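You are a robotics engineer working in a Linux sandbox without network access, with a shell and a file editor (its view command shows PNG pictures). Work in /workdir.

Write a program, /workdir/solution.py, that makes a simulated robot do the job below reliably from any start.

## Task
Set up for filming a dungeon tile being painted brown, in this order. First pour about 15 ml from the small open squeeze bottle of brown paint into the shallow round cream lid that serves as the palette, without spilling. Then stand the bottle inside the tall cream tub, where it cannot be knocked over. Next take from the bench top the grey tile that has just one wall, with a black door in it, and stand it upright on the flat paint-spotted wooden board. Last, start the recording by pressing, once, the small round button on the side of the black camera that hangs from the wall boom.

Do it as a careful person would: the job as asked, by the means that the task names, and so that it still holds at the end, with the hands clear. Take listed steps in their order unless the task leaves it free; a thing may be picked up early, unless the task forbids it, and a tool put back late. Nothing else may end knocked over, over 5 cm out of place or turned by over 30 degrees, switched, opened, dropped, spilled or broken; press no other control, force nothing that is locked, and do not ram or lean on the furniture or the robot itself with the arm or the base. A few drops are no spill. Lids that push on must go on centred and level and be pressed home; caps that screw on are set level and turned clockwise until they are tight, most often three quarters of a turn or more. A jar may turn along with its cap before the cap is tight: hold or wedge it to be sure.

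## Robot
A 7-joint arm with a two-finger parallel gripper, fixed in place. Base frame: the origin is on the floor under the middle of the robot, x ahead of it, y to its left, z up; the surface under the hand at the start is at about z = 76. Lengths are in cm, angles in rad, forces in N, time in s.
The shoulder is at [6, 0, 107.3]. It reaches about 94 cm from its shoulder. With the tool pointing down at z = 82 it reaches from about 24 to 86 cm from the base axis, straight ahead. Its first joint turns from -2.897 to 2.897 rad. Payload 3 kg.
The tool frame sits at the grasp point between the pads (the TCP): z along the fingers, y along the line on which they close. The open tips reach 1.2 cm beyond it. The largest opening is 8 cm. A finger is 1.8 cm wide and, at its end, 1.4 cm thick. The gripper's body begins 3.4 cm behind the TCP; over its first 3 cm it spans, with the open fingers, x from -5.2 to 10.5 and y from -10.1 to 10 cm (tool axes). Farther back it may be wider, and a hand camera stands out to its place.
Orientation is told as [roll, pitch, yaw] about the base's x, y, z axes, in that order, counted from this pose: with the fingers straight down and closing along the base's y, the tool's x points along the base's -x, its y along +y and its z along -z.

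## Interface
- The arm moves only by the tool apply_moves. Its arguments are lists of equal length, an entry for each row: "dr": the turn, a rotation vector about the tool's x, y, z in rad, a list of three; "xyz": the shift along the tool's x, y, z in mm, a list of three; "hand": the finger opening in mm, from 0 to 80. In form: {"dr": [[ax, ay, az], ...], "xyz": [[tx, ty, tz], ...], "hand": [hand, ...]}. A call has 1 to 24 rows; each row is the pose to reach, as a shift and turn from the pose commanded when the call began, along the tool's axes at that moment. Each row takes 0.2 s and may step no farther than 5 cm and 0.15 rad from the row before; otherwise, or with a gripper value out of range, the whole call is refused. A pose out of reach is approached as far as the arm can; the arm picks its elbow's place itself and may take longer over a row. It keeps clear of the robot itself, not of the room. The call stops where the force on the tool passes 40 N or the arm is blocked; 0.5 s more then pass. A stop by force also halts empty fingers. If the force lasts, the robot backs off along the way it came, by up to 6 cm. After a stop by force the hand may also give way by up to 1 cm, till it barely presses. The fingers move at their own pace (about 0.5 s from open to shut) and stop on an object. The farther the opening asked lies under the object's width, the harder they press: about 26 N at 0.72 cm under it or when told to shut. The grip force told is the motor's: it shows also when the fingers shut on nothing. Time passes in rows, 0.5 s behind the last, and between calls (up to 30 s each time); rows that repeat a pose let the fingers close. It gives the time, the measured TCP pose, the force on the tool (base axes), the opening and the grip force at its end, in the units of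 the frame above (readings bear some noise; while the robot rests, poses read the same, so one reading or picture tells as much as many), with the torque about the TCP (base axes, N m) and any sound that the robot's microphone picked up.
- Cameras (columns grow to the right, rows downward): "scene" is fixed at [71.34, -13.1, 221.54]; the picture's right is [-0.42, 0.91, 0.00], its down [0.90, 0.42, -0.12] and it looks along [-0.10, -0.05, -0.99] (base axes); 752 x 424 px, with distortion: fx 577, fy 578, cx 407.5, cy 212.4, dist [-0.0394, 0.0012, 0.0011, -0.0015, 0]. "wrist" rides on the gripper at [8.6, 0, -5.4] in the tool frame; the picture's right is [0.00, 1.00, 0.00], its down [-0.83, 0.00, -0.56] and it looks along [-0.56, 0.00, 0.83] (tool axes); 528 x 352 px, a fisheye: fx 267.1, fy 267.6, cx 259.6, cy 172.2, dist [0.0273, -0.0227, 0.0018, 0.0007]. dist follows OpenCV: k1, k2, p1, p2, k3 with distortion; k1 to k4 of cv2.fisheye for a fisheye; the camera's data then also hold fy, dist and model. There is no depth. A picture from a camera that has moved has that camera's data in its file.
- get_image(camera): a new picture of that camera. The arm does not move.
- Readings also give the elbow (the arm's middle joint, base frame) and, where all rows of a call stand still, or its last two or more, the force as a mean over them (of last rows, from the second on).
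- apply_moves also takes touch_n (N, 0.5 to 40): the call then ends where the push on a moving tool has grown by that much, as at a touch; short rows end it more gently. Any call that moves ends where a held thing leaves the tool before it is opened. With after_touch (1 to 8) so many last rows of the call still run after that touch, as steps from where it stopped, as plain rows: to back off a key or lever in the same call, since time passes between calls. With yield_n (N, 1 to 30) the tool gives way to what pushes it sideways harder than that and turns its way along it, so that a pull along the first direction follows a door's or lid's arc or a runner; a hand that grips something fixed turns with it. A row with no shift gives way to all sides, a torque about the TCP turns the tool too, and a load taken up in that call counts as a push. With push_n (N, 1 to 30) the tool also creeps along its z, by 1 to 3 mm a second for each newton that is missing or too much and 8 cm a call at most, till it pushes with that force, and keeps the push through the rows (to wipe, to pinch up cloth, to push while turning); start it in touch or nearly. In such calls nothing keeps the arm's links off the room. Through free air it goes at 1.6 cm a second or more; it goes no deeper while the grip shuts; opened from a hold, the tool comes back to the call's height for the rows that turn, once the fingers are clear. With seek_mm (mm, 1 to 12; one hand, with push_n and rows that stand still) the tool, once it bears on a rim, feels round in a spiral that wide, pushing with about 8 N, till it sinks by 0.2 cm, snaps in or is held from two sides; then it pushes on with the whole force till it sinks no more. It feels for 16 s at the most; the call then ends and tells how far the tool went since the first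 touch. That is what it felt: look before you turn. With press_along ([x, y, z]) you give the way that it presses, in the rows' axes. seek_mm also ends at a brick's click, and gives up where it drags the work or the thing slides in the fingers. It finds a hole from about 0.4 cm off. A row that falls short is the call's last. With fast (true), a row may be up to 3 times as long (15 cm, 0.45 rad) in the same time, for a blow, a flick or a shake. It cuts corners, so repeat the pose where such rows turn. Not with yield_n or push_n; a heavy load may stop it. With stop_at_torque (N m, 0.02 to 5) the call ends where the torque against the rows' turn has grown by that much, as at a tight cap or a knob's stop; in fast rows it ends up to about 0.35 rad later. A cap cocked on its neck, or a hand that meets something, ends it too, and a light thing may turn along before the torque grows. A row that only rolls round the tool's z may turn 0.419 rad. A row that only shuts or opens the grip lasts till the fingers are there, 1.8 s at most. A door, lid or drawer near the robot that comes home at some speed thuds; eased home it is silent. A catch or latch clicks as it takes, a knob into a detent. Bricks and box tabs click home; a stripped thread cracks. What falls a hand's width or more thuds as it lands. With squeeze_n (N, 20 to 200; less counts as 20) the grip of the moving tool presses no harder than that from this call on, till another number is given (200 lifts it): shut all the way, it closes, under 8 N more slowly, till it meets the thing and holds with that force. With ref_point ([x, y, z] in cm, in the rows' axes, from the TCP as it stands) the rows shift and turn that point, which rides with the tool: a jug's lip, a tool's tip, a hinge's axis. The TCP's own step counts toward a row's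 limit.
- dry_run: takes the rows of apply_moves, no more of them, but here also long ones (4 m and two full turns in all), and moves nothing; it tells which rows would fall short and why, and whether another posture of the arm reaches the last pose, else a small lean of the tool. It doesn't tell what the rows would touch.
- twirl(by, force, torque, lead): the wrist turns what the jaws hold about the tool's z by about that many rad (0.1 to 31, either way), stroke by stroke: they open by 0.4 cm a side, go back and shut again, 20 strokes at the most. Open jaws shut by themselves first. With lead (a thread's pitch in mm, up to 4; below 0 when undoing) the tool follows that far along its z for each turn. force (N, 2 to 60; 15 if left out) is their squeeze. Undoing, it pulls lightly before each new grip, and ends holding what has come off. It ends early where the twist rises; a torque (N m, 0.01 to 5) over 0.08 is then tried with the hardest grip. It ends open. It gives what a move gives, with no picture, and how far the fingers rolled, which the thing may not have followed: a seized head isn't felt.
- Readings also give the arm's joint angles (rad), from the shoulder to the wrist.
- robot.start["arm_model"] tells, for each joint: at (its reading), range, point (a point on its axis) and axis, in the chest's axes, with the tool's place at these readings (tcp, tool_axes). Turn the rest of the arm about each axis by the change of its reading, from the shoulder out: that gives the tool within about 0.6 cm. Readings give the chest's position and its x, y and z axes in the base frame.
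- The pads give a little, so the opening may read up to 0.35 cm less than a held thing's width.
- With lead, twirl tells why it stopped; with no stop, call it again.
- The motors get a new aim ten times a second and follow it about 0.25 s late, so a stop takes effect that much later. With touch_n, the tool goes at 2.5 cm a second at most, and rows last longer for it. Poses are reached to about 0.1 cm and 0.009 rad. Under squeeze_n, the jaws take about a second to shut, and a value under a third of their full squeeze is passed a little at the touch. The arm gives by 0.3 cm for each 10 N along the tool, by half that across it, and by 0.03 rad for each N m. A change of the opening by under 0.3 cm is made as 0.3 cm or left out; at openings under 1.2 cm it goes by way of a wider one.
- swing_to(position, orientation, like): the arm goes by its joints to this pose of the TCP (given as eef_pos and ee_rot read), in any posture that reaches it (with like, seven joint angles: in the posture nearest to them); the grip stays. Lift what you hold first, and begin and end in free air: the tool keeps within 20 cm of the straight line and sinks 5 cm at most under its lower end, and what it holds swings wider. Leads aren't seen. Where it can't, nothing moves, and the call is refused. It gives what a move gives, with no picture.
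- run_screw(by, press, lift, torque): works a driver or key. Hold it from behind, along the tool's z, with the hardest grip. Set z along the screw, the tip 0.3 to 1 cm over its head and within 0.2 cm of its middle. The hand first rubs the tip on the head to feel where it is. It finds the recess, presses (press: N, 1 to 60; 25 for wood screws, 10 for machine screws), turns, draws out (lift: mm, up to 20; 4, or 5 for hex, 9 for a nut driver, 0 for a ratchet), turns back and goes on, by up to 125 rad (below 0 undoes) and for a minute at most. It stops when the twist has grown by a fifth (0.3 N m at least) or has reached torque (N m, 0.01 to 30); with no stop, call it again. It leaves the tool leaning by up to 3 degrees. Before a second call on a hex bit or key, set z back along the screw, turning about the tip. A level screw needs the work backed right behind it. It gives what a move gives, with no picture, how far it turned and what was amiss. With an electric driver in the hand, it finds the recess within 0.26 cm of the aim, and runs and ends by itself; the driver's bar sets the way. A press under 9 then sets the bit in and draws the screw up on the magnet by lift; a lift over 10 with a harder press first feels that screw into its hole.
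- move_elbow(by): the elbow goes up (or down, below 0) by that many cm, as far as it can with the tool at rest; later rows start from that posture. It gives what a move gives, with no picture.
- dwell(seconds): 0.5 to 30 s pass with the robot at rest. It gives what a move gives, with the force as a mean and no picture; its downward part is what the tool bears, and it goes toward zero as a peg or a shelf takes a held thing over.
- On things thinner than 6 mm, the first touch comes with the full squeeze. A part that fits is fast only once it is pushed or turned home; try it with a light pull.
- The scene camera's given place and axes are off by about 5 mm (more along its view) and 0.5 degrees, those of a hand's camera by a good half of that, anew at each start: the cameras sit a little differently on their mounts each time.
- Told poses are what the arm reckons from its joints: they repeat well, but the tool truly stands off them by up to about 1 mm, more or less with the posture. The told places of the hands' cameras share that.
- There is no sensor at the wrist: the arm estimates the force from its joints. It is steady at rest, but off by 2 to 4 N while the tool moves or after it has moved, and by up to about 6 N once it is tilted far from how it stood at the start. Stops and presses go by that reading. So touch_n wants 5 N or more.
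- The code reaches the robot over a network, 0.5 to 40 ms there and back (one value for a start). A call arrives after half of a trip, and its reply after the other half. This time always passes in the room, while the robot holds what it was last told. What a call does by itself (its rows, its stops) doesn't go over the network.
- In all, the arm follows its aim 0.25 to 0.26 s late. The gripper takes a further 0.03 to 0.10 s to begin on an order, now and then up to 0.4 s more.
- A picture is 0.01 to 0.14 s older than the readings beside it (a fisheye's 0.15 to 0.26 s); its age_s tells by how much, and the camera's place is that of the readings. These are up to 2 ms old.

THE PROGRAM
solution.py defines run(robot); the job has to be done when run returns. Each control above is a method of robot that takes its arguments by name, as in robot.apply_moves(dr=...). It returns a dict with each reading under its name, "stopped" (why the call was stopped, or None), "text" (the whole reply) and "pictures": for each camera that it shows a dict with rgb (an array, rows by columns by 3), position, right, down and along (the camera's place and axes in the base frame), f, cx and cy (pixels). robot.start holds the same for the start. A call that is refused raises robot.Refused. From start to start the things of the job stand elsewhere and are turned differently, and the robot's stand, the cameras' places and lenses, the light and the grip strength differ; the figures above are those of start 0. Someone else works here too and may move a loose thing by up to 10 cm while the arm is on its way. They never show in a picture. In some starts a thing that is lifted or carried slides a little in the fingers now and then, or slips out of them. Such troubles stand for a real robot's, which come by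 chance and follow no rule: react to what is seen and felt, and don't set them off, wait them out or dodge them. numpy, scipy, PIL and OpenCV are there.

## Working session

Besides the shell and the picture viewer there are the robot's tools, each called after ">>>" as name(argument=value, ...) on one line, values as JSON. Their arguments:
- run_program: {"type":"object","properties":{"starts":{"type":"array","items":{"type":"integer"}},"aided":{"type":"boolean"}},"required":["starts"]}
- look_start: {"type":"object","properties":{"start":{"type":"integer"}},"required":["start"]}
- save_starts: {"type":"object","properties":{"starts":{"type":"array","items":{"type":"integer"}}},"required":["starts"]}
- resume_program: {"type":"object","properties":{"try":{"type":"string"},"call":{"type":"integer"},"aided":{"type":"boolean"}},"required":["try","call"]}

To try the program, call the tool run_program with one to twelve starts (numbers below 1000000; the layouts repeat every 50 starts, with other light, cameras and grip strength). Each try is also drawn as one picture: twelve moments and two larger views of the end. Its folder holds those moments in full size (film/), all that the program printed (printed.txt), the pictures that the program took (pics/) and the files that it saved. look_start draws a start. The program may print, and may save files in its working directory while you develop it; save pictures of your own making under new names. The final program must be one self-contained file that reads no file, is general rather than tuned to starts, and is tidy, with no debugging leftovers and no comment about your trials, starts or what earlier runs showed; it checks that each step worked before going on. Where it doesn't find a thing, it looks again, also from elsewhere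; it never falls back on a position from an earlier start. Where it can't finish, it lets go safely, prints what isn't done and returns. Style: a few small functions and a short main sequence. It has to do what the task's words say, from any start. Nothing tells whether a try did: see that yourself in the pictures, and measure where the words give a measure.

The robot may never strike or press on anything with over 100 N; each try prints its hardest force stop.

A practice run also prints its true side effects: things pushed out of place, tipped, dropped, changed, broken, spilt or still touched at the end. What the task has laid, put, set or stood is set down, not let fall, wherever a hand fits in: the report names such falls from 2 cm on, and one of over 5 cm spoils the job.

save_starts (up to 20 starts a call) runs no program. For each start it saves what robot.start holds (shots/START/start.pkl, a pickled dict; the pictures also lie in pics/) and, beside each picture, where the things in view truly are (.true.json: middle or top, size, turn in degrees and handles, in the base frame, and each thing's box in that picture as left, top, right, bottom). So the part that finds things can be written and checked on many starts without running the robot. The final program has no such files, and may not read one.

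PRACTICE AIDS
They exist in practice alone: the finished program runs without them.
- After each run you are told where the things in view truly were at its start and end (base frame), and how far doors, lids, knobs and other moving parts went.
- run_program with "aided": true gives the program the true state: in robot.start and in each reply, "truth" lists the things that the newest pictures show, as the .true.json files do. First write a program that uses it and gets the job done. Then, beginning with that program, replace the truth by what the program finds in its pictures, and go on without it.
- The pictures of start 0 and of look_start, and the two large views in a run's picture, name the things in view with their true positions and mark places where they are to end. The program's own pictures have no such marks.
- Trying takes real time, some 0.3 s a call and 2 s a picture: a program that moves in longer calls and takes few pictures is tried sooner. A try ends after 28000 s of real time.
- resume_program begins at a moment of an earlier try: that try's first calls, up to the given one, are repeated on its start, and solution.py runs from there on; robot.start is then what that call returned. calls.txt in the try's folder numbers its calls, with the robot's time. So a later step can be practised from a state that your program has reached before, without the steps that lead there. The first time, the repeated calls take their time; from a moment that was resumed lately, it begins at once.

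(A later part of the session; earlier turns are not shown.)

```bash
cd /workdir; ls; wc -l src/*; cat src/a_geom.py src/a_note.py
```

```text
__pycache__
base.py
dev_dump.py
dev_log.py
dev_restore.py
dev_world.py
e1.py
e2.py
e3.py
ed.py
ex1.py
ex10.py
ex11.py
ex12.py
ex13.py
ex14.py
ex15.py
ex2.py
ex3.py
ex4.py
ex5.py
ex6.py
ex7.py
ex8.py
ex9.py
kin.py
lib.py
lst.py
m1.py
m2.py
m3.py
m4.py
m5.py
m6.py
m7.py
mk.sh
mont.py
o1.txt
o2.txt
par.sh
pics
runs
rv.py
shots
solution.py
src
src_v1
start0
t1.py
t10.py
t11.py
t12.py
t13.py
t14.py
t15.py
t16.py
t17.py
t18.py
t19.py
t2.py
t20.py
t21.py
t22.py
t23.py
t24.py
t25.py
t26.py
t27.py
t28.py
t29.py
t3.py
t30.py
t31.py
t32.py
t33.py
t34.py
t35.py
t35.sh
t36.py
t37.py
t38.py
t39.py
t4.py
t40.py
t41.py
t42.py
t43.py
t44.py
t45.py
t46.py
t47.py
t48.py
t49.py
t5.py
t50.py
t51.py
t52.py
t53.py
t54.py
t55.py
t56.py
t57.py
t58.py
t59.py
t6.py
t60.py
t61.py
t62.py
t63.py
t64.py
t65.py
t66.py
t7.py
t8.py
t9.py
truth.py
v
vis.py
which.txt
   80 src/a_geom.py
   12 src/a_note.py
  294 src/b_sight.py
  312 src/c_arm.py
  207 src/d_scene.py
  357 src/e_job.py
 1262 total
"""Pour paint into the palette lid, stand the bottle in the tub, put the doorway
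tile on the board and press the record button of the hanging camera.

Lengths are in cm, angles in rad; poses are 4 x 4 matrices in the base frame."""
from itertools import product

import cv2
import numpy as np
from scipy.ndimage import binary_erosion
from scipy.optimize import minimize
from scipy.spatial import cKDTree
from scipy.spatial.transform import Rotation

BENCH = 76.0
DEG = np.pi / 180
DOWN = np.diag([-1.0, 1.0, -1.0, 1.0])
UPRIGHT = np.eye(4)
HEADINGS = np.arange(0, 360, 15) * DEG
RANDOM = np.random.default_rng(0)


class Trouble(Exception):
    """A step can't be done."""


# ---------------------------------------------------------------- geometry

def shift(x=0.0, y=0.0, z=0.0):
    pose = np.eye(4)
    pose[:3, 3] = x, y, z
    return pose


def turn(axis, angle):
    pose = np.eye(4)
    i, j = {"x": (1, 2), "y": (2, 0), "z": (0, 1)}[axis]
    pose[i, i] = pose[j, j] = np.cos(angle)
    pose[j, i], pose[i, j] = np.sin(angle), -np.sin(angle)
    return pose


def standing(place):
    """The pose of a thing that stands on the bench at place = (x, y, yaw)."""
    return shift(place[0], place[1], BENCH) @ turn("z", place[2])


def leaning(heading, lean):
    """The tool, turned from straight down until its fingers lean toward heading."""
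    return turn("z", heading) @ turn("y", -lean) @ DOWN


def apply(pose, points):
    return np.asarray(points, float) @ pose[:3, :3].T + pose[:3, 3]


def between(a, b, count):
    """Poses on the straight way from a (left out) to b."""
    part = np.linspace(0, 1, count + 1)[1:, None]
    spin = Rotation.from_matrix(a[:3, :3].T @ b[:3, :3]).as_rotvec()
    poses = np.tile(np.eye(4), (count, 1, 1))
    poses[:, :3, :3] = a[:3, :3] @ Rotation.from_rotvec(part * spin).as_matrix()
    poses[:, :3, 3] = a[:3, 3] + part * (b[:3, 3] - a[:3, 3])
    return poses


def apart(a, b):
    """Distance and angle between two poses."""
    cos = (np.trace(a[:3, :3].T @ b[:3, :3]) - 1) / 2
    return np.linalg.norm(a[:3, 3] - b[:3, 3]), np.arccos(np.clip(cos, -1, 1))


def rings(*profile, count=24):
    """Points on circles about the z axis, one circle for each (radius, height)."""
    a = np.linspace(0, 2 * np.pi, count, endpoint=False)
    return np.concatenate([np.c_[r * np.cos(a), r * np.sin(a), 0 * a + z] for r, z in profile])


def box(xs, ys, zs):
    return np.array(list(product(xs, ys, zs)), float)



NOTES, BRIEF = [], []


def note(*words):
    NOTES.append(" ".join(map(str, words)))


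def brief(text):
    note(text)
    BRIEF.append(text)
```

```bash
cd /workdir; cat src/b_sight.py
```

```text
# ---------------------------------------------------------------- the things

def ball(centre, radius):
    return rings(*[(radius * np.sin(a), radius * np.cos(a)) for a in (0.4, 1, 1.57, 2.14, 2.74)],
                 count=10) + centre


def rod(a, b, radius, pieces):
    ends = np.linspace(a, b, pieces + 1)
    return [np.r_[ball(p, radius), ball(q, radius)] for p, q in zip(ends, ends[1:])]


# Lightness, warmth and greenness against the cutting mat (log units): middle and spread.
COLOURS = {
    "mat": ((0.05, 0, 0), (0.35, 0.04, 0.04)),
    "floor": ((0.1, 0.37, 0.18), (0.3, 0.04, 0.035)),
    "black": ((-0.85, 0.13, 0), (0.3, 0.08, 0.07)),
    "grey": ((0.45, 0.13, 0), (0.3, 0.035, 0.035)),
    "stone": ((0.25, 0.14, 0), (0.4, 0.04, 0.035)),
    "ivory": ((0.5, 0.27, 0.09), (0.4, 0.05, 0.04)),
    "cream": ((0.4, 0.39, 0.18), (0.45, 0.06, 0.045)),
    "tan": ((0.7, 0.46, 0.05), (0.25, 0.09, 0.04)),
    "brown": ((0.1, 0.5, 0.12), (0.3, 0.11, 0.05)),
    "paint": ((0, 0.62, 0.16), (0.2, 0.1, 0.05)),
    "wet": ((0.45, 1.15, 0.3), (0.3, 0.22, 0.12)),
    "green": ((0, 0.15, 0.5), (0.35, 0.25, 0.17)),
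}
BOTTLE_HEIGHT, BOTTLE_RADIUS, MOUTH_RADIUS = 10.1, 1.6, 0.55
LID_HEIGHT, LID_RIM, LID_BORE, LID_FLOOR = 1.8, 2.8, 2.55, 0.28
TUB_HEIGHT, TUB_FLOOR = 8.0, 0.4
BOARD_SIZE, BOARD_HEIGHT = np.array([14, 11]), 0.6
WALL_MIDDLE, WALL_THICKNESS, TILE_WIDTH = 1.85, 1.4, 5.1
BUTTON = np.array([-2.9, 2.3, 27.5])  # on the camera's side; it is pressed along the camera's x
KNOB, KNOB_RADIUS = np.array([-4.8, 4.36, 27.8]), 1.35  # the top of the clamp knob beside it

# Each thing is a list of convex parts (colours, points); later parts hide earlier ones.
FLOOR_PARTS = [("grey black", box((-2.55, 2.55), (-2.55, 2.55), (0.4, 0.85))),
               ("grey", box((-2.3, 2.3), (-2.3, 2.3), [0.85]))]
WALL_PARTS = [("grey black", box((1.15, 2.55), (-2.55, 2.55), (0.8, 5.8))),
              ("grey", box((1.3, 2.4), (-2.4, 2.4), [5.8]))]
CAMERA_BODY = apply(shift(z=26.5) @ turn("x", 15 * DEG), box((-2.4, 1.8), (-3.9, 4.6), (-1.5, 1.5)))
BOOM = [(-0.6, 2.8, 30), (3.6, 5.3, 69), (13.3, 33, 74.5)]
SHAPES = {
    "bottle": [("brown green ivory", rings((1.6, 0.1), (1.6, 4.7))),
               ("paint", rings((1.6, 4.8), (1.6, 7))),
               ("brown", rings((1.6, 7), (1.6, 8), (0.65, 9))),
               ("brown ivory", rings((0.62, 9), (0.62, 10.1)))],
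    "lid": [("ivory", rings((2.92, 0), (2.92, 1.8))), ("ivory brown wet", rings((2.5, 1.8)))],
    "tub": [("cream", rings((3.1, 0), (3.65, 8)))],
    "cup": [("black", rings((2.6, 0), (3.1, 5)))],
    "board": [("tan", box(np.linspace(-7, 7, 5), np.linspace(-5.5, 5.5, 5), (0, 0.6)))],
    "tile": FLOOR_PARTS + WALL_PARTS,
    "floor tile": FLOOR_PARTS,
    "corner tile": FLOOR_PARTS + [(c, apply(turn("z", a), p)) for c, p in WALL_PARTS for a in (0, np.pi / 2)],
    "camera": [("black grey", CAMERA_BODY)] + [("black", part) for part in
               [ball(KNOB + (1, 0, 0), KNOB_RADIUS), ball((0.2, -0.2, 24.2), 1.2)]
               + rod(*BOOM[:2], 0.9, 3) + rod(*BOOM[1:], 0.9, 2)],
}
# For a first search: the colour, (radius, height) of rings inside the thing and of a ring beside it.
PROBES = {
    "bottle": ("brown", [(0.5, 5), (0.5, 6.5), (0.5, 8)], (3.5, 6.5)),
    "lid": ("ivory", [(2.5, 1.8), (1.8, 1)], (4.3, 1)),
    "tub": ("cream", [(3.2, 8), (2.5, 4), (2.5, 1)], (6, 4)),
    "cup": ("black", [(0.5, 3), (2, 3)], (5.5, 3)),
    "board": ("tan", [(2.5, 0.6), (4.8, 0.6)], (10, 0.6)),
    "tile": ("grey", [(0.8, 0.9), (2, 0.9), (1.8, 3)], (5, 0.9)),
    "camera": ("black", [(1, 27), (2, 27)], (7.5, 27)),
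}
OUTLINES = {"bottle": "brown green ivory paint", "lid": "brown ivory wet", "tub": "cream", "board": "tan",
            "tile": "stone"}  # the colours that end at a thing's outline
ROUND = ("bottle", "lid", "tub", "cup")
# How the tile comes to rest: upright, on its back or on either side.
TILE_RESTS = [UPRIGHT, shift(-2.9, 0, 2.55) @ turn("y", 90 * DEG),
              shift(0, 2.9, 2.55) @ turn("x", 90 * DEG), shift(0, -2.9, 2.55) @ turn("x", -90 * DEG)]
# Arcs outside and inside the upper and the lower edge of the bottle's label, on the hand camera's side.
LABEL = np.array([rings((BOTTLE_RADIUS, z + side * step), count=120)[40:81]
                  for z, out in ((4.75, 1), (0.75, -1)) for side in (out, -out) for step in (0.04, 0.1, 0.2, 0.35)])


# ---------------------------------------------------------------- seeing

class View:
    """A picture, its colours measured against the mat, and the pixels that the robot hides."""

    def __init__(self, picture, robot_parts=(), misplaced=0.0):
        self.camera, self.eye = picture, np.array(picture["position"]) + misplaced
        self.axes = np.array([picture["right"], picture["down"], picture["along"]])
        self.rgb = picture["rgb"].astype(np.float32)
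        red, green, blue = cv2.split(np.log(cv2.GaussianBlur(self.rgb, (0, 0), 0.8) + 8))
        self.tint = np.dstack([(red + green + blue) / 3, red - blue, 2 * green - red - blue])
        self.open, self.slack = np.ones(red.shape, np.float32), 1.0
        self.hide(robot_parts)
        self.open[cv2.dilate(self.rgb.max(2), np.ones((9, 9))) < 8] = 0
        tints = cv2.blur(self.tint, (5, 5))[self.open > 0][::7]
        mat = np.median(tints[tints[:, 1] <= np.percentile(tints[:, 1], 15)], 0)
        for _ in range(3):
            mat = np.median(tints[(abs(tints - mat) < (0.5, 0.1, 0.1)).all(1)], 0)
        self.light = self.tint[..., 0].copy()
        self.tint -= mat
        self.tint[..., 0] = np.maximum(self.tint[..., 0], -1)

    def hide(self, parts):
        self.maps = {}
        for part in parts:
            if ((part - self.eye) @ self.axes[2]).min() > 0:
                cv2.fillConvexPoly(self.open, self.outline(part), 0, shift=4)

    def project(self, points):
        x, y, z = np.moveaxis((np.asarray(points) - self.eye) @ self.axes.T, -1, 0)
        k = self.camera["dist"]
        if self.camera["model"] == "fisheye":
            side = np.hypot(x, y) + 1e-9
            angle = np.minimum(np.arctan2(side, z), 1.5)
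            scale = angle * np.polyval([*k[::-1], 1], angle ** 2) / side
            u, v = x * scale, y * scale
        else:
            x, y = np.clip([x, y] / np.maximum(z, 1), -2, 2)
            rr = x * x + y * y
            scale = np.polyval([k[4], k[1], k[0], 1], rr)
            u = x * scale + 2 * k[2] * x * y + k[3] * (rr + 2 * x * x)
            v = y * scale + 2 * k[3] * x * y + k[2] * (rr + 2 * y * y)
        return np.stack([self.camera["f"] * u + self.camera["cx"],
                         self.camera["fy"] * v + self.camera["cy"]], -1).astype(np.float32)

    def bearing(self, place):
        """The heading from the camera to a place."""
        return np.arctan2(place[1] - self.eye[1], place[0] - self.eye[0])

    def outline(self, points):
        """The convex outline of points, in sixteenths of a pixel."""
        return (cv2.convexHull(self.project(points))[:, 0] * 16).round().astype(np.int32)

    def sample(self, image, points):
        """What an image of this view holds at a two-dimensional array of points (0 outside)."""
        return cv2.remap(image, self.project(points), None, cv2.INTER_LINEAR)

    def fitness(self, colour, slack=1.0):
        middle, spread = np.float32(COLOURS[colour])
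        return np.exp(-0.5 * (((self.tint - middle) / spread) ** 2).sum(2) / slack ** 2)

    def lenient(self):
        """Widens the colours, for a near look that shows gloss and shade."""
        self.maps, self.slack = {}, 1.5
        return self

    def shows(self, colours):
        """For each pixel +1 where it has one of these colours, -1 where not, 0 where hidden."""
        if colours not in self.maps:
            own = sum(self.fitness(colour, self.slack) for colour in colours.split()) / self.slack ** 3
            other = 0.02 / self.slack ** 3 + (0 if colours == "mat" else self.fitness("mat"))
            self.maps[colours] = (own - other) / (own + other) * self.open
        return self.maps[colours]

    def match(self, shape, pose, rim=0):
        """How well a shape at a pose explains the picture: (evidence, area) in square cm.

        With rim, a band that wide round the shape must not have its colour."""
        parts = [apply(pose, points) for _, points in shape]
        outlines = [self.outline(part) for part in parts]
        pixels = [np.linalg.norm(part.mean(0) - self.eye) / self.camera["f"] for part in parts]
        band, corners = int(rim / pixels[0] + 2) if rim else 0, np.concatenate(outlines) // 16
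        low = np.maximum(corners.min(0) - band - 2, 0)
        high = np.minimum(corners.max(0) + band + 3, self.open.shape[::-1])
        if (high <= low).any():
            return np.zeros(2)
        window = np.s_[low[1]:high[1], low[0]:high[0]]
        votes, cover = np.zeros((2, *self.open[window].shape), np.float32)
        for (colours, _), outline, pixel in zip(shape, outlines, pixels):
            part = cv2.fillConvexPoly(np.zeros(votes.shape, np.uint8), outline - 16 * low, 255,
                                      cv2.LINE_AA, 4) * np.float32(1 / 255)
            votes += part * (self.shows(colours)[window] * np.float32(pixel ** 2) - votes)
            cover += part * (np.float32(pixel ** 2) - cover)
        if band:
            beside = cv2.dilate(cover, np.ones((2 * band + 1,) * 2)) * (cv2.dilate(cover, np.ones((3, 3))) == 0)
            votes -= beside * np.maximum(self.shows(shape[0][0].split()[0])[window], 0)
        return np.array([votes.sum(), (cover * self.open[window]).sum()])

    def contour(self, shape, pose, colours):
        """The contrast in these colours across a shape's outline, and the most that it could be."""
        outlines = [self.outline(apply(pose, points)) for _, points in shape]
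        corners = np.concatenate(outlines) // 16
        low, high = np.maximum(corners.min(0) - 12, 0), np.minimum(corners.max(0) + 13, self.open.shape[::-1])
        if (high <= low).any():
            return np.zeros(2)
        window = np.s_[low[1]:high[1], low[0]:high[0]]
        cover, seen = np.zeros(4 * (high - low)[::-1], np.uint8), self.open[window]
        for outline in outlines:
            cv2.fillConvexPoly(cover, 4 * (outline - 16 * low) + 24, 255, shift=4)
        cover = cv2.resize(cover, seen.shape[::-1], interpolation=cv2.INTER_AREA) * seen / 255
        edge = cover * cv2.GaussianBlur(seen, (0, 0), 4) - seen * cv2.GaussianBlur(cover, (0, 0), 4)
        return np.array([(edge * self.shows(colours)[window]).sum(), abs(edge).sum()])

    def label(self, bottle):
        """How sharp (up to 1) the edges of the label are on a bottle at this pose."""
        colours = np.log(self.sample(self.rgb, apply(bottle, LABEL)) + 8).reshape(2, 2, -1, 3)
        upper, lower = colours[:, 0] - colours[:, 1]
        return np.tanh(2.5 * np.r_[upper @ (1, -1, 0), lower @ (1, -0.5, -0.6)]).mean()


def climb(score, start, steps, halvings):
    """Pattern search for the highest score near start."""
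    best, top, steps = np.array(start, float), score(start), np.array(steps, float)
    for _ in range(halvings):
        for _ in range(12):
            before = top
            for step in np.diag(steps)[steps > 0]:
                for trial in (best + step, best - step):
                    value = score(trial)
                    if value > top:
                        best, top = trial, value
                        break
            if top == before:
                break
        steps /= 2
    return best, top


def fit(name, views, place, rest=UPRIGHT, any_yaw=True):
    """The place near this one where the thing fits best, and the evidence for it."""
    def score(trial):
        return sum(view.match(SHAPES[name], standing(trial) @ rest)[0] for view in views)

    steps = np.array([0.8, 0.8, 0 if name in ROUND else 0.2])
    starts = [place]
    if any_yaw and name not in ROUND:
        starts = sorted(([*place[:2], yaw] for yaw in np.arange(0, 360, 15) * DEG), key=score)[-4:]
    place = max((climb(score, start, steps, 1) for start in starts), key=lambda found: found[1])[0]
    return climb(score, place, steps / 2, 3)


def refine(name, view, place, rest=UPRIGHT):
    """The place close to this one where the thing's edges are sharpest, and how sharp (up to 1)."""
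    def score(step):
        trial = place + sight @ step
        contrast, length = view.contour(SHAPES[name], standing(trial) @ rest, OUTLINES[name])
        if name == "bottle":
            return 0.6 * contrast / (length + 20) + 0.4 * view.label(standing([*trial[:2], view.bearing(place)]))
        return contrast / (length + 20)

    sight = turn("z", view.bearing(place))[:3, :3]
    start = max(box((-1, -0.5, 0, 0.5, 1), (-0.8, -0.4, 0, 0.4, 0.8), [0]), key=score)
    step, sharpness = climb(score, start, [0.3, 0.2, 0 if name in ROUND else 0.08], 4)
    return place + sight @ step, sharpness


def grid(middle, reach, cell):
    line = np.arange(-reach, reach + cell / 2, cell)
    return np.stack(np.meshgrid(middle[0] + line, middle[1] + line, [BENCH], indexing="ij"), -1)[:, :, 0]


def candidates(name, views, middle, reach, count, footing, radius):
    """The places round middle that look most like the thing by colour and size, and have footing round them."""
    def around(layer, radius):
        size = int(round(radius / 0.5))
        ring = cv2.circle(np.zeros((2 * size + 1,) * 2, np.float32), (size, size), size, 1)
        return cv2.filter2D(np.float32(layer), -1, ring / ring.sum())

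    colour, inside, beside = PROBES[name]
    cells = grid(middle, reach + 12, 0.5)
    score = 0
    for (ring, height), weight in [(probe, 1 / len(inside)) for probe in inside] + [(beside, -1)]:
        layer = sum(view.sample(view.shows(colour), cells + (0, 0, height)) for view in views)
        seen = sum(view.sample(view.open, cells + (0, 0, height)) for view in views)
        score += weight * around(layer / (seen + 0.3), ring)
    score[around(footing(cells), radius) < 0.4] = -9
    score[np.linalg.norm(cells[..., :2] - middle[:2], axis=2) > reach] = -9
    score[abs(np.linalg.norm(cells[..., :2], axis=2) - 67) > 37] = -9
    peaks = (score == cv2.dilate(score, np.ones((11, 11)))) & (score > 0.25)
    return cells[peaks][np.argsort(-score[peaks])[:count]] * (1, 1, 0)


def find(name, views, middle, reach, rests=(UPRIGHT,), count=5, vacant=None):
    """Fits the thing at its likeliest places; gives (quality up to 1, place, rest)s, the best first.

    The places have mat round them or, with vacant, lie where this function allows."""
    def on_mat(points):
        return np.max([view.sample(view.shows("mat"), points) for view in views], 0) > 0

    found, (footing, radius) = [], (vacant, 1.5) if vacant else (on_mat, PROBES[name][2][0])
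    for spot in candidates(name, views, middle, reach, count, footing, radius):
        place, evidence, rest = max([(*fit(name, views, spot, rest), rest) for rest in rests], key=lambda f: f[1])
        votes, area = sum(view.match(SHAPES[name], standing(place) @ rest, 0.8) for view in views)
        if name == "tile":
            rival = max(fit(other, views, spot)[1] for other in ("floor tile", "corner tile"))
            votes = min(votes, 4 * (evidence - rival) + 0.3 * area)
        if name == "camera" and np.hypot(*apply(standing(place), BOOM[-1])[:2]) < np.hypot(*place[:2]) + 15:
            continue  # the boom comes from the wall across the bench
        share = footing(apply(standing(place), rings((radius, 0)))[None]).mean()
        if share > 0.3 and np.linalg.norm((place - spot)[:2]) < 6:
            found.append((votes * min(1, share / 0.7), area, place, rest))
    most = max([entry[1] for entry in found], default=0)
    return sorted([(votes / (0.7 * area + 0.3 * most + 3), place, rest) for votes, area, place, rest in found],
                  key=lambda entry: -entry[0])
```

```bash
cd /workdir; cat src/c_arm.py
```

```text
# ---------------------------------------------------------------- the arm

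# Balls (x, y, z, radius) round the links, from the shoulder with all joints at zero ...
LINK_BALLS = {
    2: [(0, 0, 14, 7), (2, 0, 23, 7), (8.2, 4, 31.6, 7.5), (8.2, -4, 31.6, 7.5)],
    3: [(1, 0, 41, 7)],
    4: [(0, 0, 47, 6), (0, 4, 52, 5.5), (0, 7.5, 57, 4), (0, 8.7, 63, 4.3), (0, 7.5, 70, 6)],
    5: [(0, 0, 70, 5.5), (-8.8, 0, 66.5, 5.5), (-8.8, 0, 72, 5)],
}
# ... and round the hand and its camera, in the tool frame.
HAND_BALLS = [(0, y, z, 2.9) for y in (-8, -4, 0, 4, 8) for z in (-5.7, -9)] + [
    (-3.2, 0, -7, 3), (-4, 0, -5, 1.6), (9.4, 0, -6.8, 2.5), (5.5, 0, -8.5, 1.6), (0, 0, -14, 5),
    (0, -6.5, -13.5, 3.2)]
LOAD_BALLS = {"bottle": [(0, 0, z, 1.9) for z in (1.2, 3.2, 5.2, 7.2)] + [(0, 0, 9.5, 0.9)],
              "tile": [(x, y, 1.2, 1.9) for x in (-1.3, 1.3) for y in (-1.3, 1.3)]
              + [(WALL_MIDDLE, y, 4.5, 1.6) for y in (-1.4, 1.4)]}
# What the hand camera sees of a shut finger on the +y side, and of the hand's body.
FINGER = [box((-1, 1), (-0.1, 1.55), (-0.6, 1.2)),
          np.r_[box((-1, 1), (0.7, 1.8), [-0.4]), box((-1, 1), (1.1, 2.8), (-2, -3.5))]]
PALM = [box((-2, 1), (y, y + 3), (-3.05, -6)) for y in range(-12, 12, 3)]
POST, POST_RADIUS = np.array([-15.3, 17.1]), 3.0  # the upright on the robot's own stand
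REST = np.array([0, -0.3, 0, 2.0, 0, 1.4, -0.7])
FOLDED = np.array([0, -0.7, 0, 2.3, 0, 1.54, 0])


def span(a, b):
    """How far postures are apart."""
    return np.linalg.norm(np.subtract(a, b) * [2, 2, 1.5, 1.5, 1, 1, 0.7], axis=-1)


class Arm:
    """Kinematics, clearance and movements of the robot."""

    def __init__(self, robot):
        self.robot, self.now = robot, robot.start
        model = robot.start["arm_model"]
        chest = shift(*robot.start["chest position"])
        self.low, self.high = np.array(model["range"]).T
        self.axes, self.points = np.array(model["axis"]), apply(chest, model["point"])
        self.axes /= np.linalg.norm(self.axes, axis=1, keepdims=True)
        self.zero = np.array(model["at"])
        self.tool = chest @ shift(*model["tcp"])
        self.tool[:3, :3] = Rotation.from_matrix(np.transpose(model["tool_axes"])).as_matrix()
        straight = np.linalg.inv(self.links(np.zeros((1, 7)))[:, 0]) @ shift(*self.points[1])
        self.balls = [(j, apply(straight[j], np.array(b)[:, :3]), np.array(b)[:, 3])
                      for j, b in LINK_BALLS.items()]
        wrist = robot.start["pictures"]["wrist"]
        self.misplaced = self.mount_error(View(wrist))
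        self.eye = apply(np.linalg.inv(self.pose), wrist["position"]) + self.misplaced
        self.sight = self.pose[:3, :3].T @ wrist["along"]
        self.opening = 8.0
        self.held = self.width = self.grip = None  # what is in the hand; grip: the tool's pose in its frame
        self.first_grip = None  # the grip on the bottle as it was taken
        self.obstacles = cKDTree([[0, 0, 0]])
        self.wariness = 0.0  # more room to keep, after the arm has met something
        self.clicks = 0

    @property
    def joints(self):
        return np.array(self.now["joint angles"])

    @property
    def pose(self):
        pose = shift(*self.now["eef_pos"])
        pose[:3, :3] = Rotation.from_euler("xyz", self.now["ee_rot"]).as_matrix()
        return pose @ DOWN

    def links(self, joints):
        """For each joint and posture, how the link behind it has moved since the start."""
        moved = np.tile(np.eye(4), (7, len(joints), 1, 1))
        for j, (axis, point) in enumerate(zip(self.axes, self.points)):
            cross = np.cross(np.eye(3), axis)
            angle = (joints[:, j] - self.zero[j])[:, None, None]
            spin = np.eye(3) + np.sin(angle) * cross + (1 - np.cos(angle)) * (cross @ cross)
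            moved[j, :, :3, :3], moved[j, :, :3, 3] = spin, point - spin @ point
            if j:
                moved[j] = moved[j - 1] @ moved[j]
        return moved

    def forward(self, joints):
        return self.links(np.atleast_2d(joints))[6] @ self.tool

    def solve(self, poses, joints, rounds):
        """Least-change inverse kinematics; gives the postures and which of them are there."""
        for _ in range(rounds):
            links = self.links(joints)
            tool = links[6] @ self.tool
            axes = np.einsum("jnab,jb->nja", links[:, :, :3, :3], self.axes)
            points = np.einsum("jnab,jb->nja", links[:, :, :3], np.c_[self.points, np.ones(7)])
            rates = np.concatenate([np.cross(axes, tool[:, None, :3, 3] - points) / 30, axes], 2)
            spin = Rotation.from_matrix(poses[:, :3, :3] @ tool[:, :3, :3].swapaxes(1, 2))
            error = np.c_[(poses - tool)[:, :3, 3] / 30, spin.as_rotvec()]
            damped = rates.swapaxes(1, 2) @ rates + 5e-4 * np.eye(6)
            step = (rates @ np.linalg.solve(damped, error[..., None]))[..., 0]
            step /= np.maximum(1, abs(step).max(1, keepdims=True) / 0.4)
            joints = np.clip(joints + step, self.low + 0.05, self.high - 0.05)
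        return joints, np.linalg.norm(error, axis=1) < 4e-3

    def body(self, joints):
        """The balls round arm, hand and load: their centres for each posture, and their radii."""
        links = self.links(joints)
        hand = np.array(HAND_BALLS + [(0, side * (self.now["finger_gap"] / 2 + y), z, r) for side in (-1, 1)
                                      for y, z, r in ((0.7, 0.2, 1.1), (1.8, -2.2, 1.3))])
        if self.held:
            load = np.array(LOAD_BALLS[self.held])
            hand = np.r_[hand, np.c_[apply(np.linalg.inv(self.grip), load[:, :3]), load[:, 3]]]
        balls = self.balls + [(6, apply(self.tool, hand[:, :3]), hand[:, 3])]
        centres = [c @ links[j, :, :3, :3].swapaxes(1, 2) + links[j, :, None, :3, 3] for j, c, _ in balls]
        return np.concatenate(centres, 1), np.concatenate([r for _, _, r in balls])

    def clearance(self, joints):
        """The least room between the balls and the obstacles, the bench or the robot's trunk."""
        centres, radii = self.body(joints)
        room = np.minimum(self.obstacles.query(centres, distance_upper_bound=12)[0], 12)
        room = np.minimum(room, np.linalg.norm(centres[..., :2] - POST, axis=2) - POST_RADIUS + 1)
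        trunk = centres[:, 10:] - self.points[1]
        trunk[..., 2] = np.maximum(trunk[..., 2] - 10, 0)
        room[:, 10:] = np.minimum(room[:, 10:], np.linalg.norm(trunk, axis=2) - 12)
        height = centres[..., 2] - radii - BENCH + np.where(radii > 2, -0.2, 1)  # fingers and load may go lower
        return np.where(height < 0, -99, np.minimum(room - radii, height + 1)).min(1)

    def rate(self, ways, joints):
        """Follows ways of poses from these postures; gives their least room and their strain."""
        room, strain = np.full(len(ways), 3.0), np.zeros(len(ways))
        joints, alive = joints.copy(), np.arange(len(ways))
        for step in range(ways.shape[1]):
            new, there = self.solve(ways[alive, step], joints[alive], 5)
            there &= abs(new - joints[alive]).max(1) < 0.7
            joints[alive] = new
            slack = np.minimum(new - self.low, self.high - new).min(1)
            slack = np.minimum(slack, new[:, 3] - 0.45)
            strain[alive] = np.maximum(strain[alive], np.maximum(0, 0.3 - slack) * 10)
            room[alive] = np.where(there & (slack > 0.08), np.minimum(room[alive], self.clearance(new)), -99)
            alive = alive[room[alive] > -1]
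            if not len(alive):
                break
        return room, strain

    def plan(self, ways, costs=0.0, need=0.5, tries=4):
        """Ranks ways (lists of poses) by room, ease and cost; gives (number, first posture)s."""
        ways = np.array(ways)
        number = np.tile(np.arange(len(ways)), tries)
        seeds = np.tile(REST, (len(number), 1))
        seeds[:, 0] = np.arctan2(ways[number, 0, 1, 3], ways[number, 0, 0, 3])
        seeds += RANDOM.normal(size=seeds.shape) * [0.3, 0.3, 0.4, 0.3, 0.8, 0.5, 1.3]
        seeds[:len(ways)] = self.joints
        joints, there = self.solve(ways[number, 0], seeds, 25)
        number, joints = number[there], joints[there]
        if not len(number):
            return []
        room, strain = self.rate(ways[number], joints)
        cost = ((costs + np.zeros(len(ways)))[number] - room + 2 * np.maximum(1.2 - room, 0) + strain
                + 0.3 * abs(joints[:, 2]) + 0.25 * np.linalg.norm(joints - self.joints, axis=1))
        self.last_plan = number, room, strain, cost
        return [(number[k], joints[k]) for k in np.argsort(cost) if room[k] >= need]

    def lean(self, joints):
        """How far from upright the held thing is in these postures."""
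        grip = self.grip[2, :3] if self.held else np.zeros(3)
        return np.arccos(np.clip(self.forward(joints)[:, 2, :3] @ grip, -1, 1))

    def waypoints(self, goal, count=1500):
        """Postures round the direct way to goal; half of them draw the tool in and up, but don't tip it."""
        direct = np.linspace(self.joints, goal, count)
        spread = np.array([0.5, 0.4, 0.4, 0.4, 0.6, 0.5, 0.8]) * RANDOM.uniform(0.15, 1, (count, 1))
        nodes = np.clip(direct + RANDOM.normal(size=direct.shape) * spread, self.low + 0.1, self.high - 0.1)
        poses = between(self.pose, self.forward(goal)[0], count)
        poses[:, :3, 3] = self.forward(nodes)[:, :3, 3] * RANDOM.uniform((0.3, 0.3, 1), 1, (count, 3))
        poses[:, 2, 3] = RANDOM.uniform(BENCH + 12, BENCH + 45, count)
        nodes[::2] = self.solve(poses[::2], nodes[::2], 10)[0]
        return RANDOM.permutation(nodes)

    def route(self, goal, margin=3.0):
        """Postures that lead clear of everything to goal, or None: a tree grows from each end."""
        def spare(joints):
            return np.where(self.lean(joints) < most_lean, self.clearance(joints), -99)

        def advance(a, b):
            line = np.linspace(a, b, int(span(a, b) / 0.06) + 3)
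            need = np.minimum(margin, (tight + 2 * span(line[:, None], ends)).min(1))
            blocked = np.nonzero(spare(line) < need)[0]
            return line[max(blocked[0] - 3, 0)] if len(blocked) else b

        def shorten(path):
            last = next(k for k in range(len(path))[::-1] if k < 2 or advance(path[0], path[k]) is path[k])
            return path[:1] + (shorten(path[last:]) if last else [])

        ends, nodes = np.array([self.joints, goal]), self.waypoints(goal)
        tight, most_lean = self.clearance(ends) - 0.3, max(*self.lean(ends), 35 * DEG) + 8 * DEG
        nodes = nodes[spare(nodes) > margin + 1][:300]
        trees = [[[end]] for end in ends]
        for count, target in enumerate([goal, *nodes[np.argsort(span(nodes[:, None], ends).sum(1))]]):
            for tree in trees[::(-1) ** count]:
                path = tree[np.argmin(span([path[-1] for path in tree], target))]
                target = advance(path[-1], target)
                tree.append(path + [target])
            if trees[0][-1][-1] is trees[1][-1][-1]:
                return shorten(trees[0][-1] + trees[1][-1][-2::-1])
        return None

    def swing(self, joints):
        pose = self.forward(joints)[0]
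        angles = Rotation.from_matrix((pose @ DOWN)[:3, :3]).as_euler("xyz")
        self.now = self.robot.swing_to(position=pose[:3, 3].tolist(), orientation=angles.tolist(),
                                       like=joints.tolist())
        self.check()

    def lost(self):
        return bool(self.held) and self.now["finger_gap"] < self.width - 0.6

    def check(self, may_touch=False):
        self.clicks += "click" in (self.now.get("heard") or "")
        if self.lost():
            raise Trouble(f"the {self.held} slipped out of the fingers")
        if self.now["stopped"] and not may_touch:
            self.wariness += 0.7
            raise Trouble("the arm was stopped: " + self.now["stopped"])

    def wait(self, seconds):
        self.now = self.robot.dwell(seconds=seconds)
        self.check()

    def travel(self, goal):
        """Takes the arm clear of everything to a posture; tells whether it got there."""
        path = self.route(goal)
        if path is None:
            return False
        try:
            for a, b in zip(path, path[1:]):
                for posture in np.linspace(a, b, int(abs(b - a).max() / 0.7) + 2)[1:]:
                    self.swing(posture)
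        except self.robot.Refused:
            return False
        self.wait(0.5)  # pictures lag behind the readings
        return True

    def move(self, *goals, step=2.5, swivel=0.1, rest=2, **options):
        """Moves the tool straight through these poses; with touch_n, tells whether it was stopped."""
        rows = [self.pose]
        for goal in goals:
            distance, angle = apart(rows[-1], goal)
            rows += list(between(rows[-1], goal, int(max(distance / step, angle / swivel)) + 1))
        rows = rows[1:] + rows[-1:] * rest
        for k in range(0, len(rows), 24):
            steps = np.linalg.inv(self.pose) @ rows[k:k + 24]
            self.now = self.robot.apply_moves(
                dr=Rotation.from_matrix(steps[:, :3, :3]).as_rotvec().tolist(),
                xyz=(steps[:, :3, 3] * 10).tolist(), hand=[self.opening * 10] * len(steps), **options)
            self.check("touch_n" in options)
            if self.now["stopped"]:
                break
        return bool(self.now["stopped"])

    def open(self, opening):
        self.held, self.opening = None, opening
        self.move(self.pose, rest=3, squeeze_n=20)

    def gaze(self, target, heading, dip, distance, aside=0.0):
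        """The tool pose at which the hand camera looks down at target, turned aside by so much."""
        lean = np.pi / 2 - dip - np.arccos(self.sight[2])
        eye = shift(*target) @ turn("z", heading) @ turn("y", dip) @ shift(-distance)
        return eye @ turn("z", aside) @ turn("y", -dip) @ leaning(0, lean) @ shift(*-self.eye)

    def mount_error(self, view):
        """How far the hand camera is from its told place, judged by the pads' edges in its picture."""
        y = self.now["finger_gap"] / 2 + 0.9
        edges = [(np.linspace((0.9, y, -0.25), (0.9, y, 0.95), 8), (0, 0.1, 0)),
                 (np.linspace((0.7, y, -0.45), (-0.6, y, -0.45), 8), (0, 0, -0.15)),
                 (np.linspace((0.9, y + 0.1, 1.15), (0.9, y + 0.4, 1.15), 3), (0, 0, -0.12))]
        sides = [np.concatenate([(line + sign * np.array(to_white)) * (1, mirror, 1)
                                 for line, to_white in edges for mirror in (-1, 1)]) for sign in (1, -1)]

        def contrast(errors):
            white, black = [view.sample(view.light, apply(self.pose, side - np.reshape(errors, (-1, 1, 3))))
                            for side in sides]
            return np.tanh(white - black).mean(1)

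        errors = box(*[np.linspace(-1.2, 1.2, 25)] * 3)
        return climb(lambda error: contrast(error)[0], errors[np.argmax(contrast(errors))], [0.05] * 3, 4)[0]

    def view(self, picture):
        centres, radii = self.body(self.joints[None])
        parts = [ball(centre, radius * 1.1 + 0.3) for centre, radius in zip(centres[0], radii)]
        if picture["model"] != "fisheye":
            return View(picture, parts)
        half = self.now["finger_gap"] / 2
        hand = PALM + [(part + (0, half, 0)) * (1, side, 1) for part in FINGER for side in (-1, 1)]
        return View(picture, parts[:4] + [apply(self.pose, part) for part in hand],
                    self.pose[:3, :3] @ self.misplaced)

    def seen_grip(self, view, *ranges):
        """The grip on the bottle by its label, within these shifts (x, y, z) and swings from the first grip."""
        def grip(slide):
            return shift(*slide[:3]) @ self.first_grip @ turn("y", slide[3])

        def misfit(slide):
            return 0.1 * slide[0] ** 2 + 0.5 * slide[1] ** 2 - view.label(tool @ np.linalg.inv(grip(slide)))

        tool, slides = self.pose, np.array(list(product(*ranges)))
        start = min(slides, key=misfit)
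        best = minimize(misfit, start, method="Nelder-Mead", options={
            "initial_simplex": [start, *start + np.diag(np.ptp(slides, axis=0) / 20)], "xatol": 2e-3})
        note("slide", (best.x * (1, 1, 1, 57.3)).round(2), round(best.fun, 2))
        if best.fun > -0.2 or (np.array(apart(self.grip, grip(best.x * (1, 0, 1, 1)))) > (0.5, 0.04)).any(): brief(f"follow {(best.x * (1, 1, 1, 57.3)).round(1)} {best.fun:.2f}")
        return grip(best.x * (1, 0, 1, 1)) if best.fun < -0.2 else self.grip

    def look(self, camera="wrist"):
        view = self.view(self.robot.get_image(camera=camera)["pictures"][camera])
        if camera == "wrist" and self.held == "bottle":
            self.grip = self.seen_grip(view, [0], (-0.15, 0.15), np.arange(-0.4, 1.5, 0.2), np.arange(-9, 40, 3) * DEG)
        return view
```

```bash
cd /workdir; cat src/d_scene.py
```

```text
# ---------------------------------------------------------------- the bench

def solid(parts, per_cm=2):
    """Points that fill these convex parts."""
    share = np.linspace(0, 1, 13)[:, None, None, None]
    points = np.concatenate([(p[:, None] * share + p * (1 - share)).reshape(-1, 3) for p in parts])
    return np.unique((points * per_cm).round(), axis=0) / per_cm


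THINGS = {"board": 7.5, "bottle": 1.6, "lid": 2.9, "tub": 3.7, "tile": 3.2}  # with their radii
SOLIDS = {name: solid([points for _, points in SHAPES[name]]) for name in THINGS}
SOLIDS["camera"] = solid([(CAMERA_BODY[:, None] + ball(0, 0.7)[::4]).reshape(-1, 3), ball(KNOB + (1, 0, 0), 1.7),
                          ball((0.2, -0.2, 24.2), 1.8), *rod((-0.5, 2, 31), BOOM[1], 2.5, 3), *rod(*BOOM[1:], 3, 2)])
CLEAR_CUP = solid([rings((2.8, 0), (4, 10))])  # only the dark water in it shows


class Scene:
    """Where the things of the job stand, and how high all else on the bench reaches."""

    def __init__(self, arm):
        self.arm, self.places, self.rests, self.cups = arm, {}, {}, []
        self.cells = grid((0, 0), 115, 1.0)
        self.levels = np.arange(0, 42, 1.5)
        self.heights = np.where(np.linalg.norm(self.cells[..., :2], axis=2) > 33, 42.0, 0.0)
        self.drift = np.zeros(3)
        above = arm.robot.start["pictures"]["scene"]
        self.middle = above["position"] + np.multiply(
            above["along"], (BENCH - above["position"][2]) / above["along"][2])

    def pose(self, name):
        return standing(self.places[name]) @ self.rests[name]

    def carve(self, view):
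        """Wherever the view goes through to the mat or the floor, nothing stands that high."""
        free = (view.fitness("mat") + view.fitness("floor")) * view.open > 0.06 + view.fitness("black")
        free = np.pad(cv2.erode(cv2.medianBlur(np.uint8(free), 7), cv2.getStructuringElement(cv2.MORPH_ELLIPSE, (5, 5))), 1)
        for level in self.levels:
            rows, columns = np.nonzero(self.heights > level)
            pixels = view.project(self.cells[rows, columns] + (0, 0, level)) + 1.5
            u, v = np.clip(pixels, 0, np.array(free.shape[::-1]) - 1).astype(int).T
            self.heights[rows[free[v, u] > 0], columns[free[v, u] > 0]] = level

    def unblock(self, view):
        """Leaves out of a view what the boom and the thing in the hand hide."""
        arm = self.arm
        poses = {"camera": self.pose("camera")}
        if arm.held:
            poses[arm.held] = arm.pose @ np.linalg.inv(arm.grip)
        view.hide([apply(pose, (points[:, None] + ball(0, 0.3)[::7]).reshape(-1, 3))
                   for name, pose in poses.items() for _, points in SHAPES[name]])
        return view

    def look(self, camera="wrist"):
        view = self.arm.look(camera)
        if camera == "scene":
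            view.eye = view.eye + self.drift
        self.carve(view)
        return view

    def avoid(self, but=None):
        """Tells the arm what to keep clear of."""
        full = self.levels + 0.1 < self.heights[..., None]
        full[..., 0] = False
        rows, columns, levels = np.nonzero(full & ~binary_erosion(full, border_value=1))
        points = [self.cells[rows, columns] + self.levels[levels, None] * (0, 0, 1)]
        points += [apply(standing(place), CLEAR_CUP) for place in self.cups]
        points += [apply(self.pose(name), SOLIDS[name]) for name in self.places if name not in (but, self.arm.held)]
        self.arm.obstacles = cKDTree(np.concatenate(points))

    def go(self, ways, costs=0.0, but=None, need=0.5, tries=4):
        """Takes the arm to the first pose of the best of these ways and gives its number.

        The ways themselves may come close to the thing named in but."""
        for less, more in ((-self.arm.wariness, 1), (0.5, 3), (1, 3)):
            self.avoid(but)
            ranked = self.arm.plan(ways, costs, need - less, tries * more)
            self.avoid()
            for number, joints in ranked[:8]:
                if self.arm.travel(joints):
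                    return number
            brief("tight")
        raise Trouble("no clear way for the arm")

    def spot(self, name, views, middle, reach, lead=1.0, **options):
        """Notes the thing's place if the views show it near middle, that much clearer than anywhere else."""
        found = find(name, views, middle, reach, **options)
        others = [quality for quality, place, _ in found if np.linalg.norm((place - found[0][1])[:2]) > 5]
        good = bool(found) and found[0][0] > max(0.25, lead * max(others, default=0))
        if good:
            _, self.places[name], self.rests[name] = found[0]
        return good

    def survey(self):
        """Looks over the bench from the folded arm, from more sides until all is found."""
        arm, hand, above = self.arm, [], []
        ahead = np.arctan2(self.middle[1], self.middle[0] - 6)
        here = np.clip(arm.joints[0] - ahead, -0.4, 0.4)
        for sides, lead in (([here, np.copysign(0.75, here), -np.copysign(0.75, here)], 1.25),
                            ([-0.3, 0.3], 1.1), ([1.1, -1.1], 1.0)):
            for side in sides:
                arm.travel(FOLDED + [np.clip(ahead + side, -2.4, 1.65), 0, 0, 0, 0, 0, 0.65 * side])
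                hand.append(arm.look())
                above.append(arm.look("scene"))
                if len(hand) == 1 and self.spot("camera", hand + above, self.middle, 70):
                    arm.obstacles = cKDTree(apply(self.pose("camera"), SOLIDS["camera"]))
            missing = self.take_stock(hand, above[-2:], lead)
            if not missing:
                return
            brief(f"survey missed {missing}")
        raise Trouble(f"the {missing} isn't to be found")

    def take_stock(self, hand, above, lead):
        """Finds all things and obstacles in these views; gives the name of a thing that is missing."""
        views = hand + above
        if not self.spot("camera", views, self.middle, 70, lead):
            return "camera"
        if not self.spot("board", [self.unblock(view) for view in views], self.middle, 70, lead):
            return "board"
        by_hand, from_above = (fit("board", some, self.places["board"], any_yaw=False)[0] for some in (hand, above))
        drift = np.clip(by_hand - from_above, -2.5, 2.5) * (1, 1, 0)
        self.drift += drift
        for view in above:
            view.eye = view.eye + drift
        for name in THINGS:
            if not self.spot(name, views, self.middle, 70, lead):
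                return name
        self.cups = [place for quality, place, _ in find("cup", views, self.middle, 70, count=8) if quality > 0.2]
        for view in views:
            self.carve(view)
        for name, radius in THINGS.items():
            self.heights[np.linalg.norm(self.cells[..., :2] - self.places[name][:2], axis=2) < radius + 2] = 0
        return None

    def vacant(self, points):
        """Which of these points lie where nothing else has stood."""
        rows, columns = np.moveaxis(np.clip(points[..., :2].round() + 115, 0, 230).astype(int), -1, 0)
        return self.heights[rows, columns] == 0

    def over_board(self, name, margin):
        """Whether the thing's middle lies that far inside the board's edges."""
        middle = apply(np.linalg.inv(self.pose("board")), [*self.places[name][:2], BENCH])
        return (abs(middle[:2]) < BOARD_SIZE / 2 - margin).all()

    def gaze(self, name, distances, shun=None):
        """Brings the hand camera to look at a thing, past what is held; gives its heading."""
        target = (*self.places[name][:2], BENCH + 2)
        options = list(product(HEADINGS, (40 * DEG, 50 * DEG, 62 * DEG), distances,
                               (-0.45, 0.45) if self.arm.held else (0,)))
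        costs = [abs(dip - 0.87) * 4 + distance / 3 + (0 if shun is None else 4 * np.cos(heading - shun))
                 for heading, dip, distance, _ in options]
        ways = [[self.arm.gaze(target, *option)] for option in options]
        return options[self.go(ways, costs, need=1.5, tries=2)][0]

    def inspect(self, name):
        """Measures a thing in a near look, if need be from a new place, and gives that view."""
        for _ in range(4):
            view = self.look()
            if self.confirm(name, view):
                return view
            self.gaze(name, (17, 21, 26))
        raise Trouble(f"the {name} doesn't stay in its place")

    def search(self, name):
        """Looks for a thing that isn't where it was, from one side after another."""
        views, heading, middle = [], None, self.places[name]
        rests = TILE_RESTS if name == "tile" else [UPRIGHT]
        for reach, vacant in ((14, self.vacant), (16, self.vacant), (25, self.vacant), (25, None), (45, self.vacant)):
            heading = self.gaze(name, (20 + reach / 2, 30 + reach / 2), heading)
            views += [self.unblock(self.look(camera)) for camera in ("wrist", "scene")]
            if self.spot(name, views, middle, reach, 1.1, rests=rests, vacant=vacant) and len(views) > 2:
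                if name != "board" and self.over_board(name, -1):
                    self.rests[name] = shift(z=BOARD_HEIGHT) @ self.rests[name]
                brief(f"found {name} {self.pose(name)[:3, 3].round(1)} up {self.pose(name)[2, :3].round(1)}")
                return
        raise Trouble(f"the {name} isn't to be found")

    def measure(self, name, view):
        """Notes a thing's place anew if a near view shows it close to the old one; tells whether it does."""
        old = self.places[name]
        place, sharpness = refine(name, self.unblock(view).lenient(), old, self.rests[name])
        note("confirm", name, (place - old).round(2), round(sharpness, 2))
        there = sharpness > 0.35 and np.linalg.norm((place - old) * (1, 1, 4)) < 1.8
        if there:
            self.places[name] = place
        if not there or sharpness < 0.42: brief(f"{'dim' if there else 'lost'} {name} {(place - old).round(2)} {sharpness:.2f}")
        return there

    def confirm(self, name, view=None):
        """Measures a thing from where the hand is, or searches; tells whether it has stayed put."""
        there = self.measure(name, view or self.look())
        if not there:
            self.search(name)
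        return there

    def watch(self, name):
        """Makes sure of a thing's place at the last moment, when the hand can't go searching."""
        if not self.measure(name, self.look()):
            raise Trouble(f"the {name} has left its place")

    def reach(self, name, way, options, costs=0.0, **limits):
        """Goes to the head of the best way(*option) to a thing that is still there; gives that option."""
        for _ in range(4):
            option = options[self.go([way(*option) for option in options], costs, but=name, **limits)]
            if self.confirm(name):
                return option
        raise Trouble(f"the {name} doesn't stay in its place")
```

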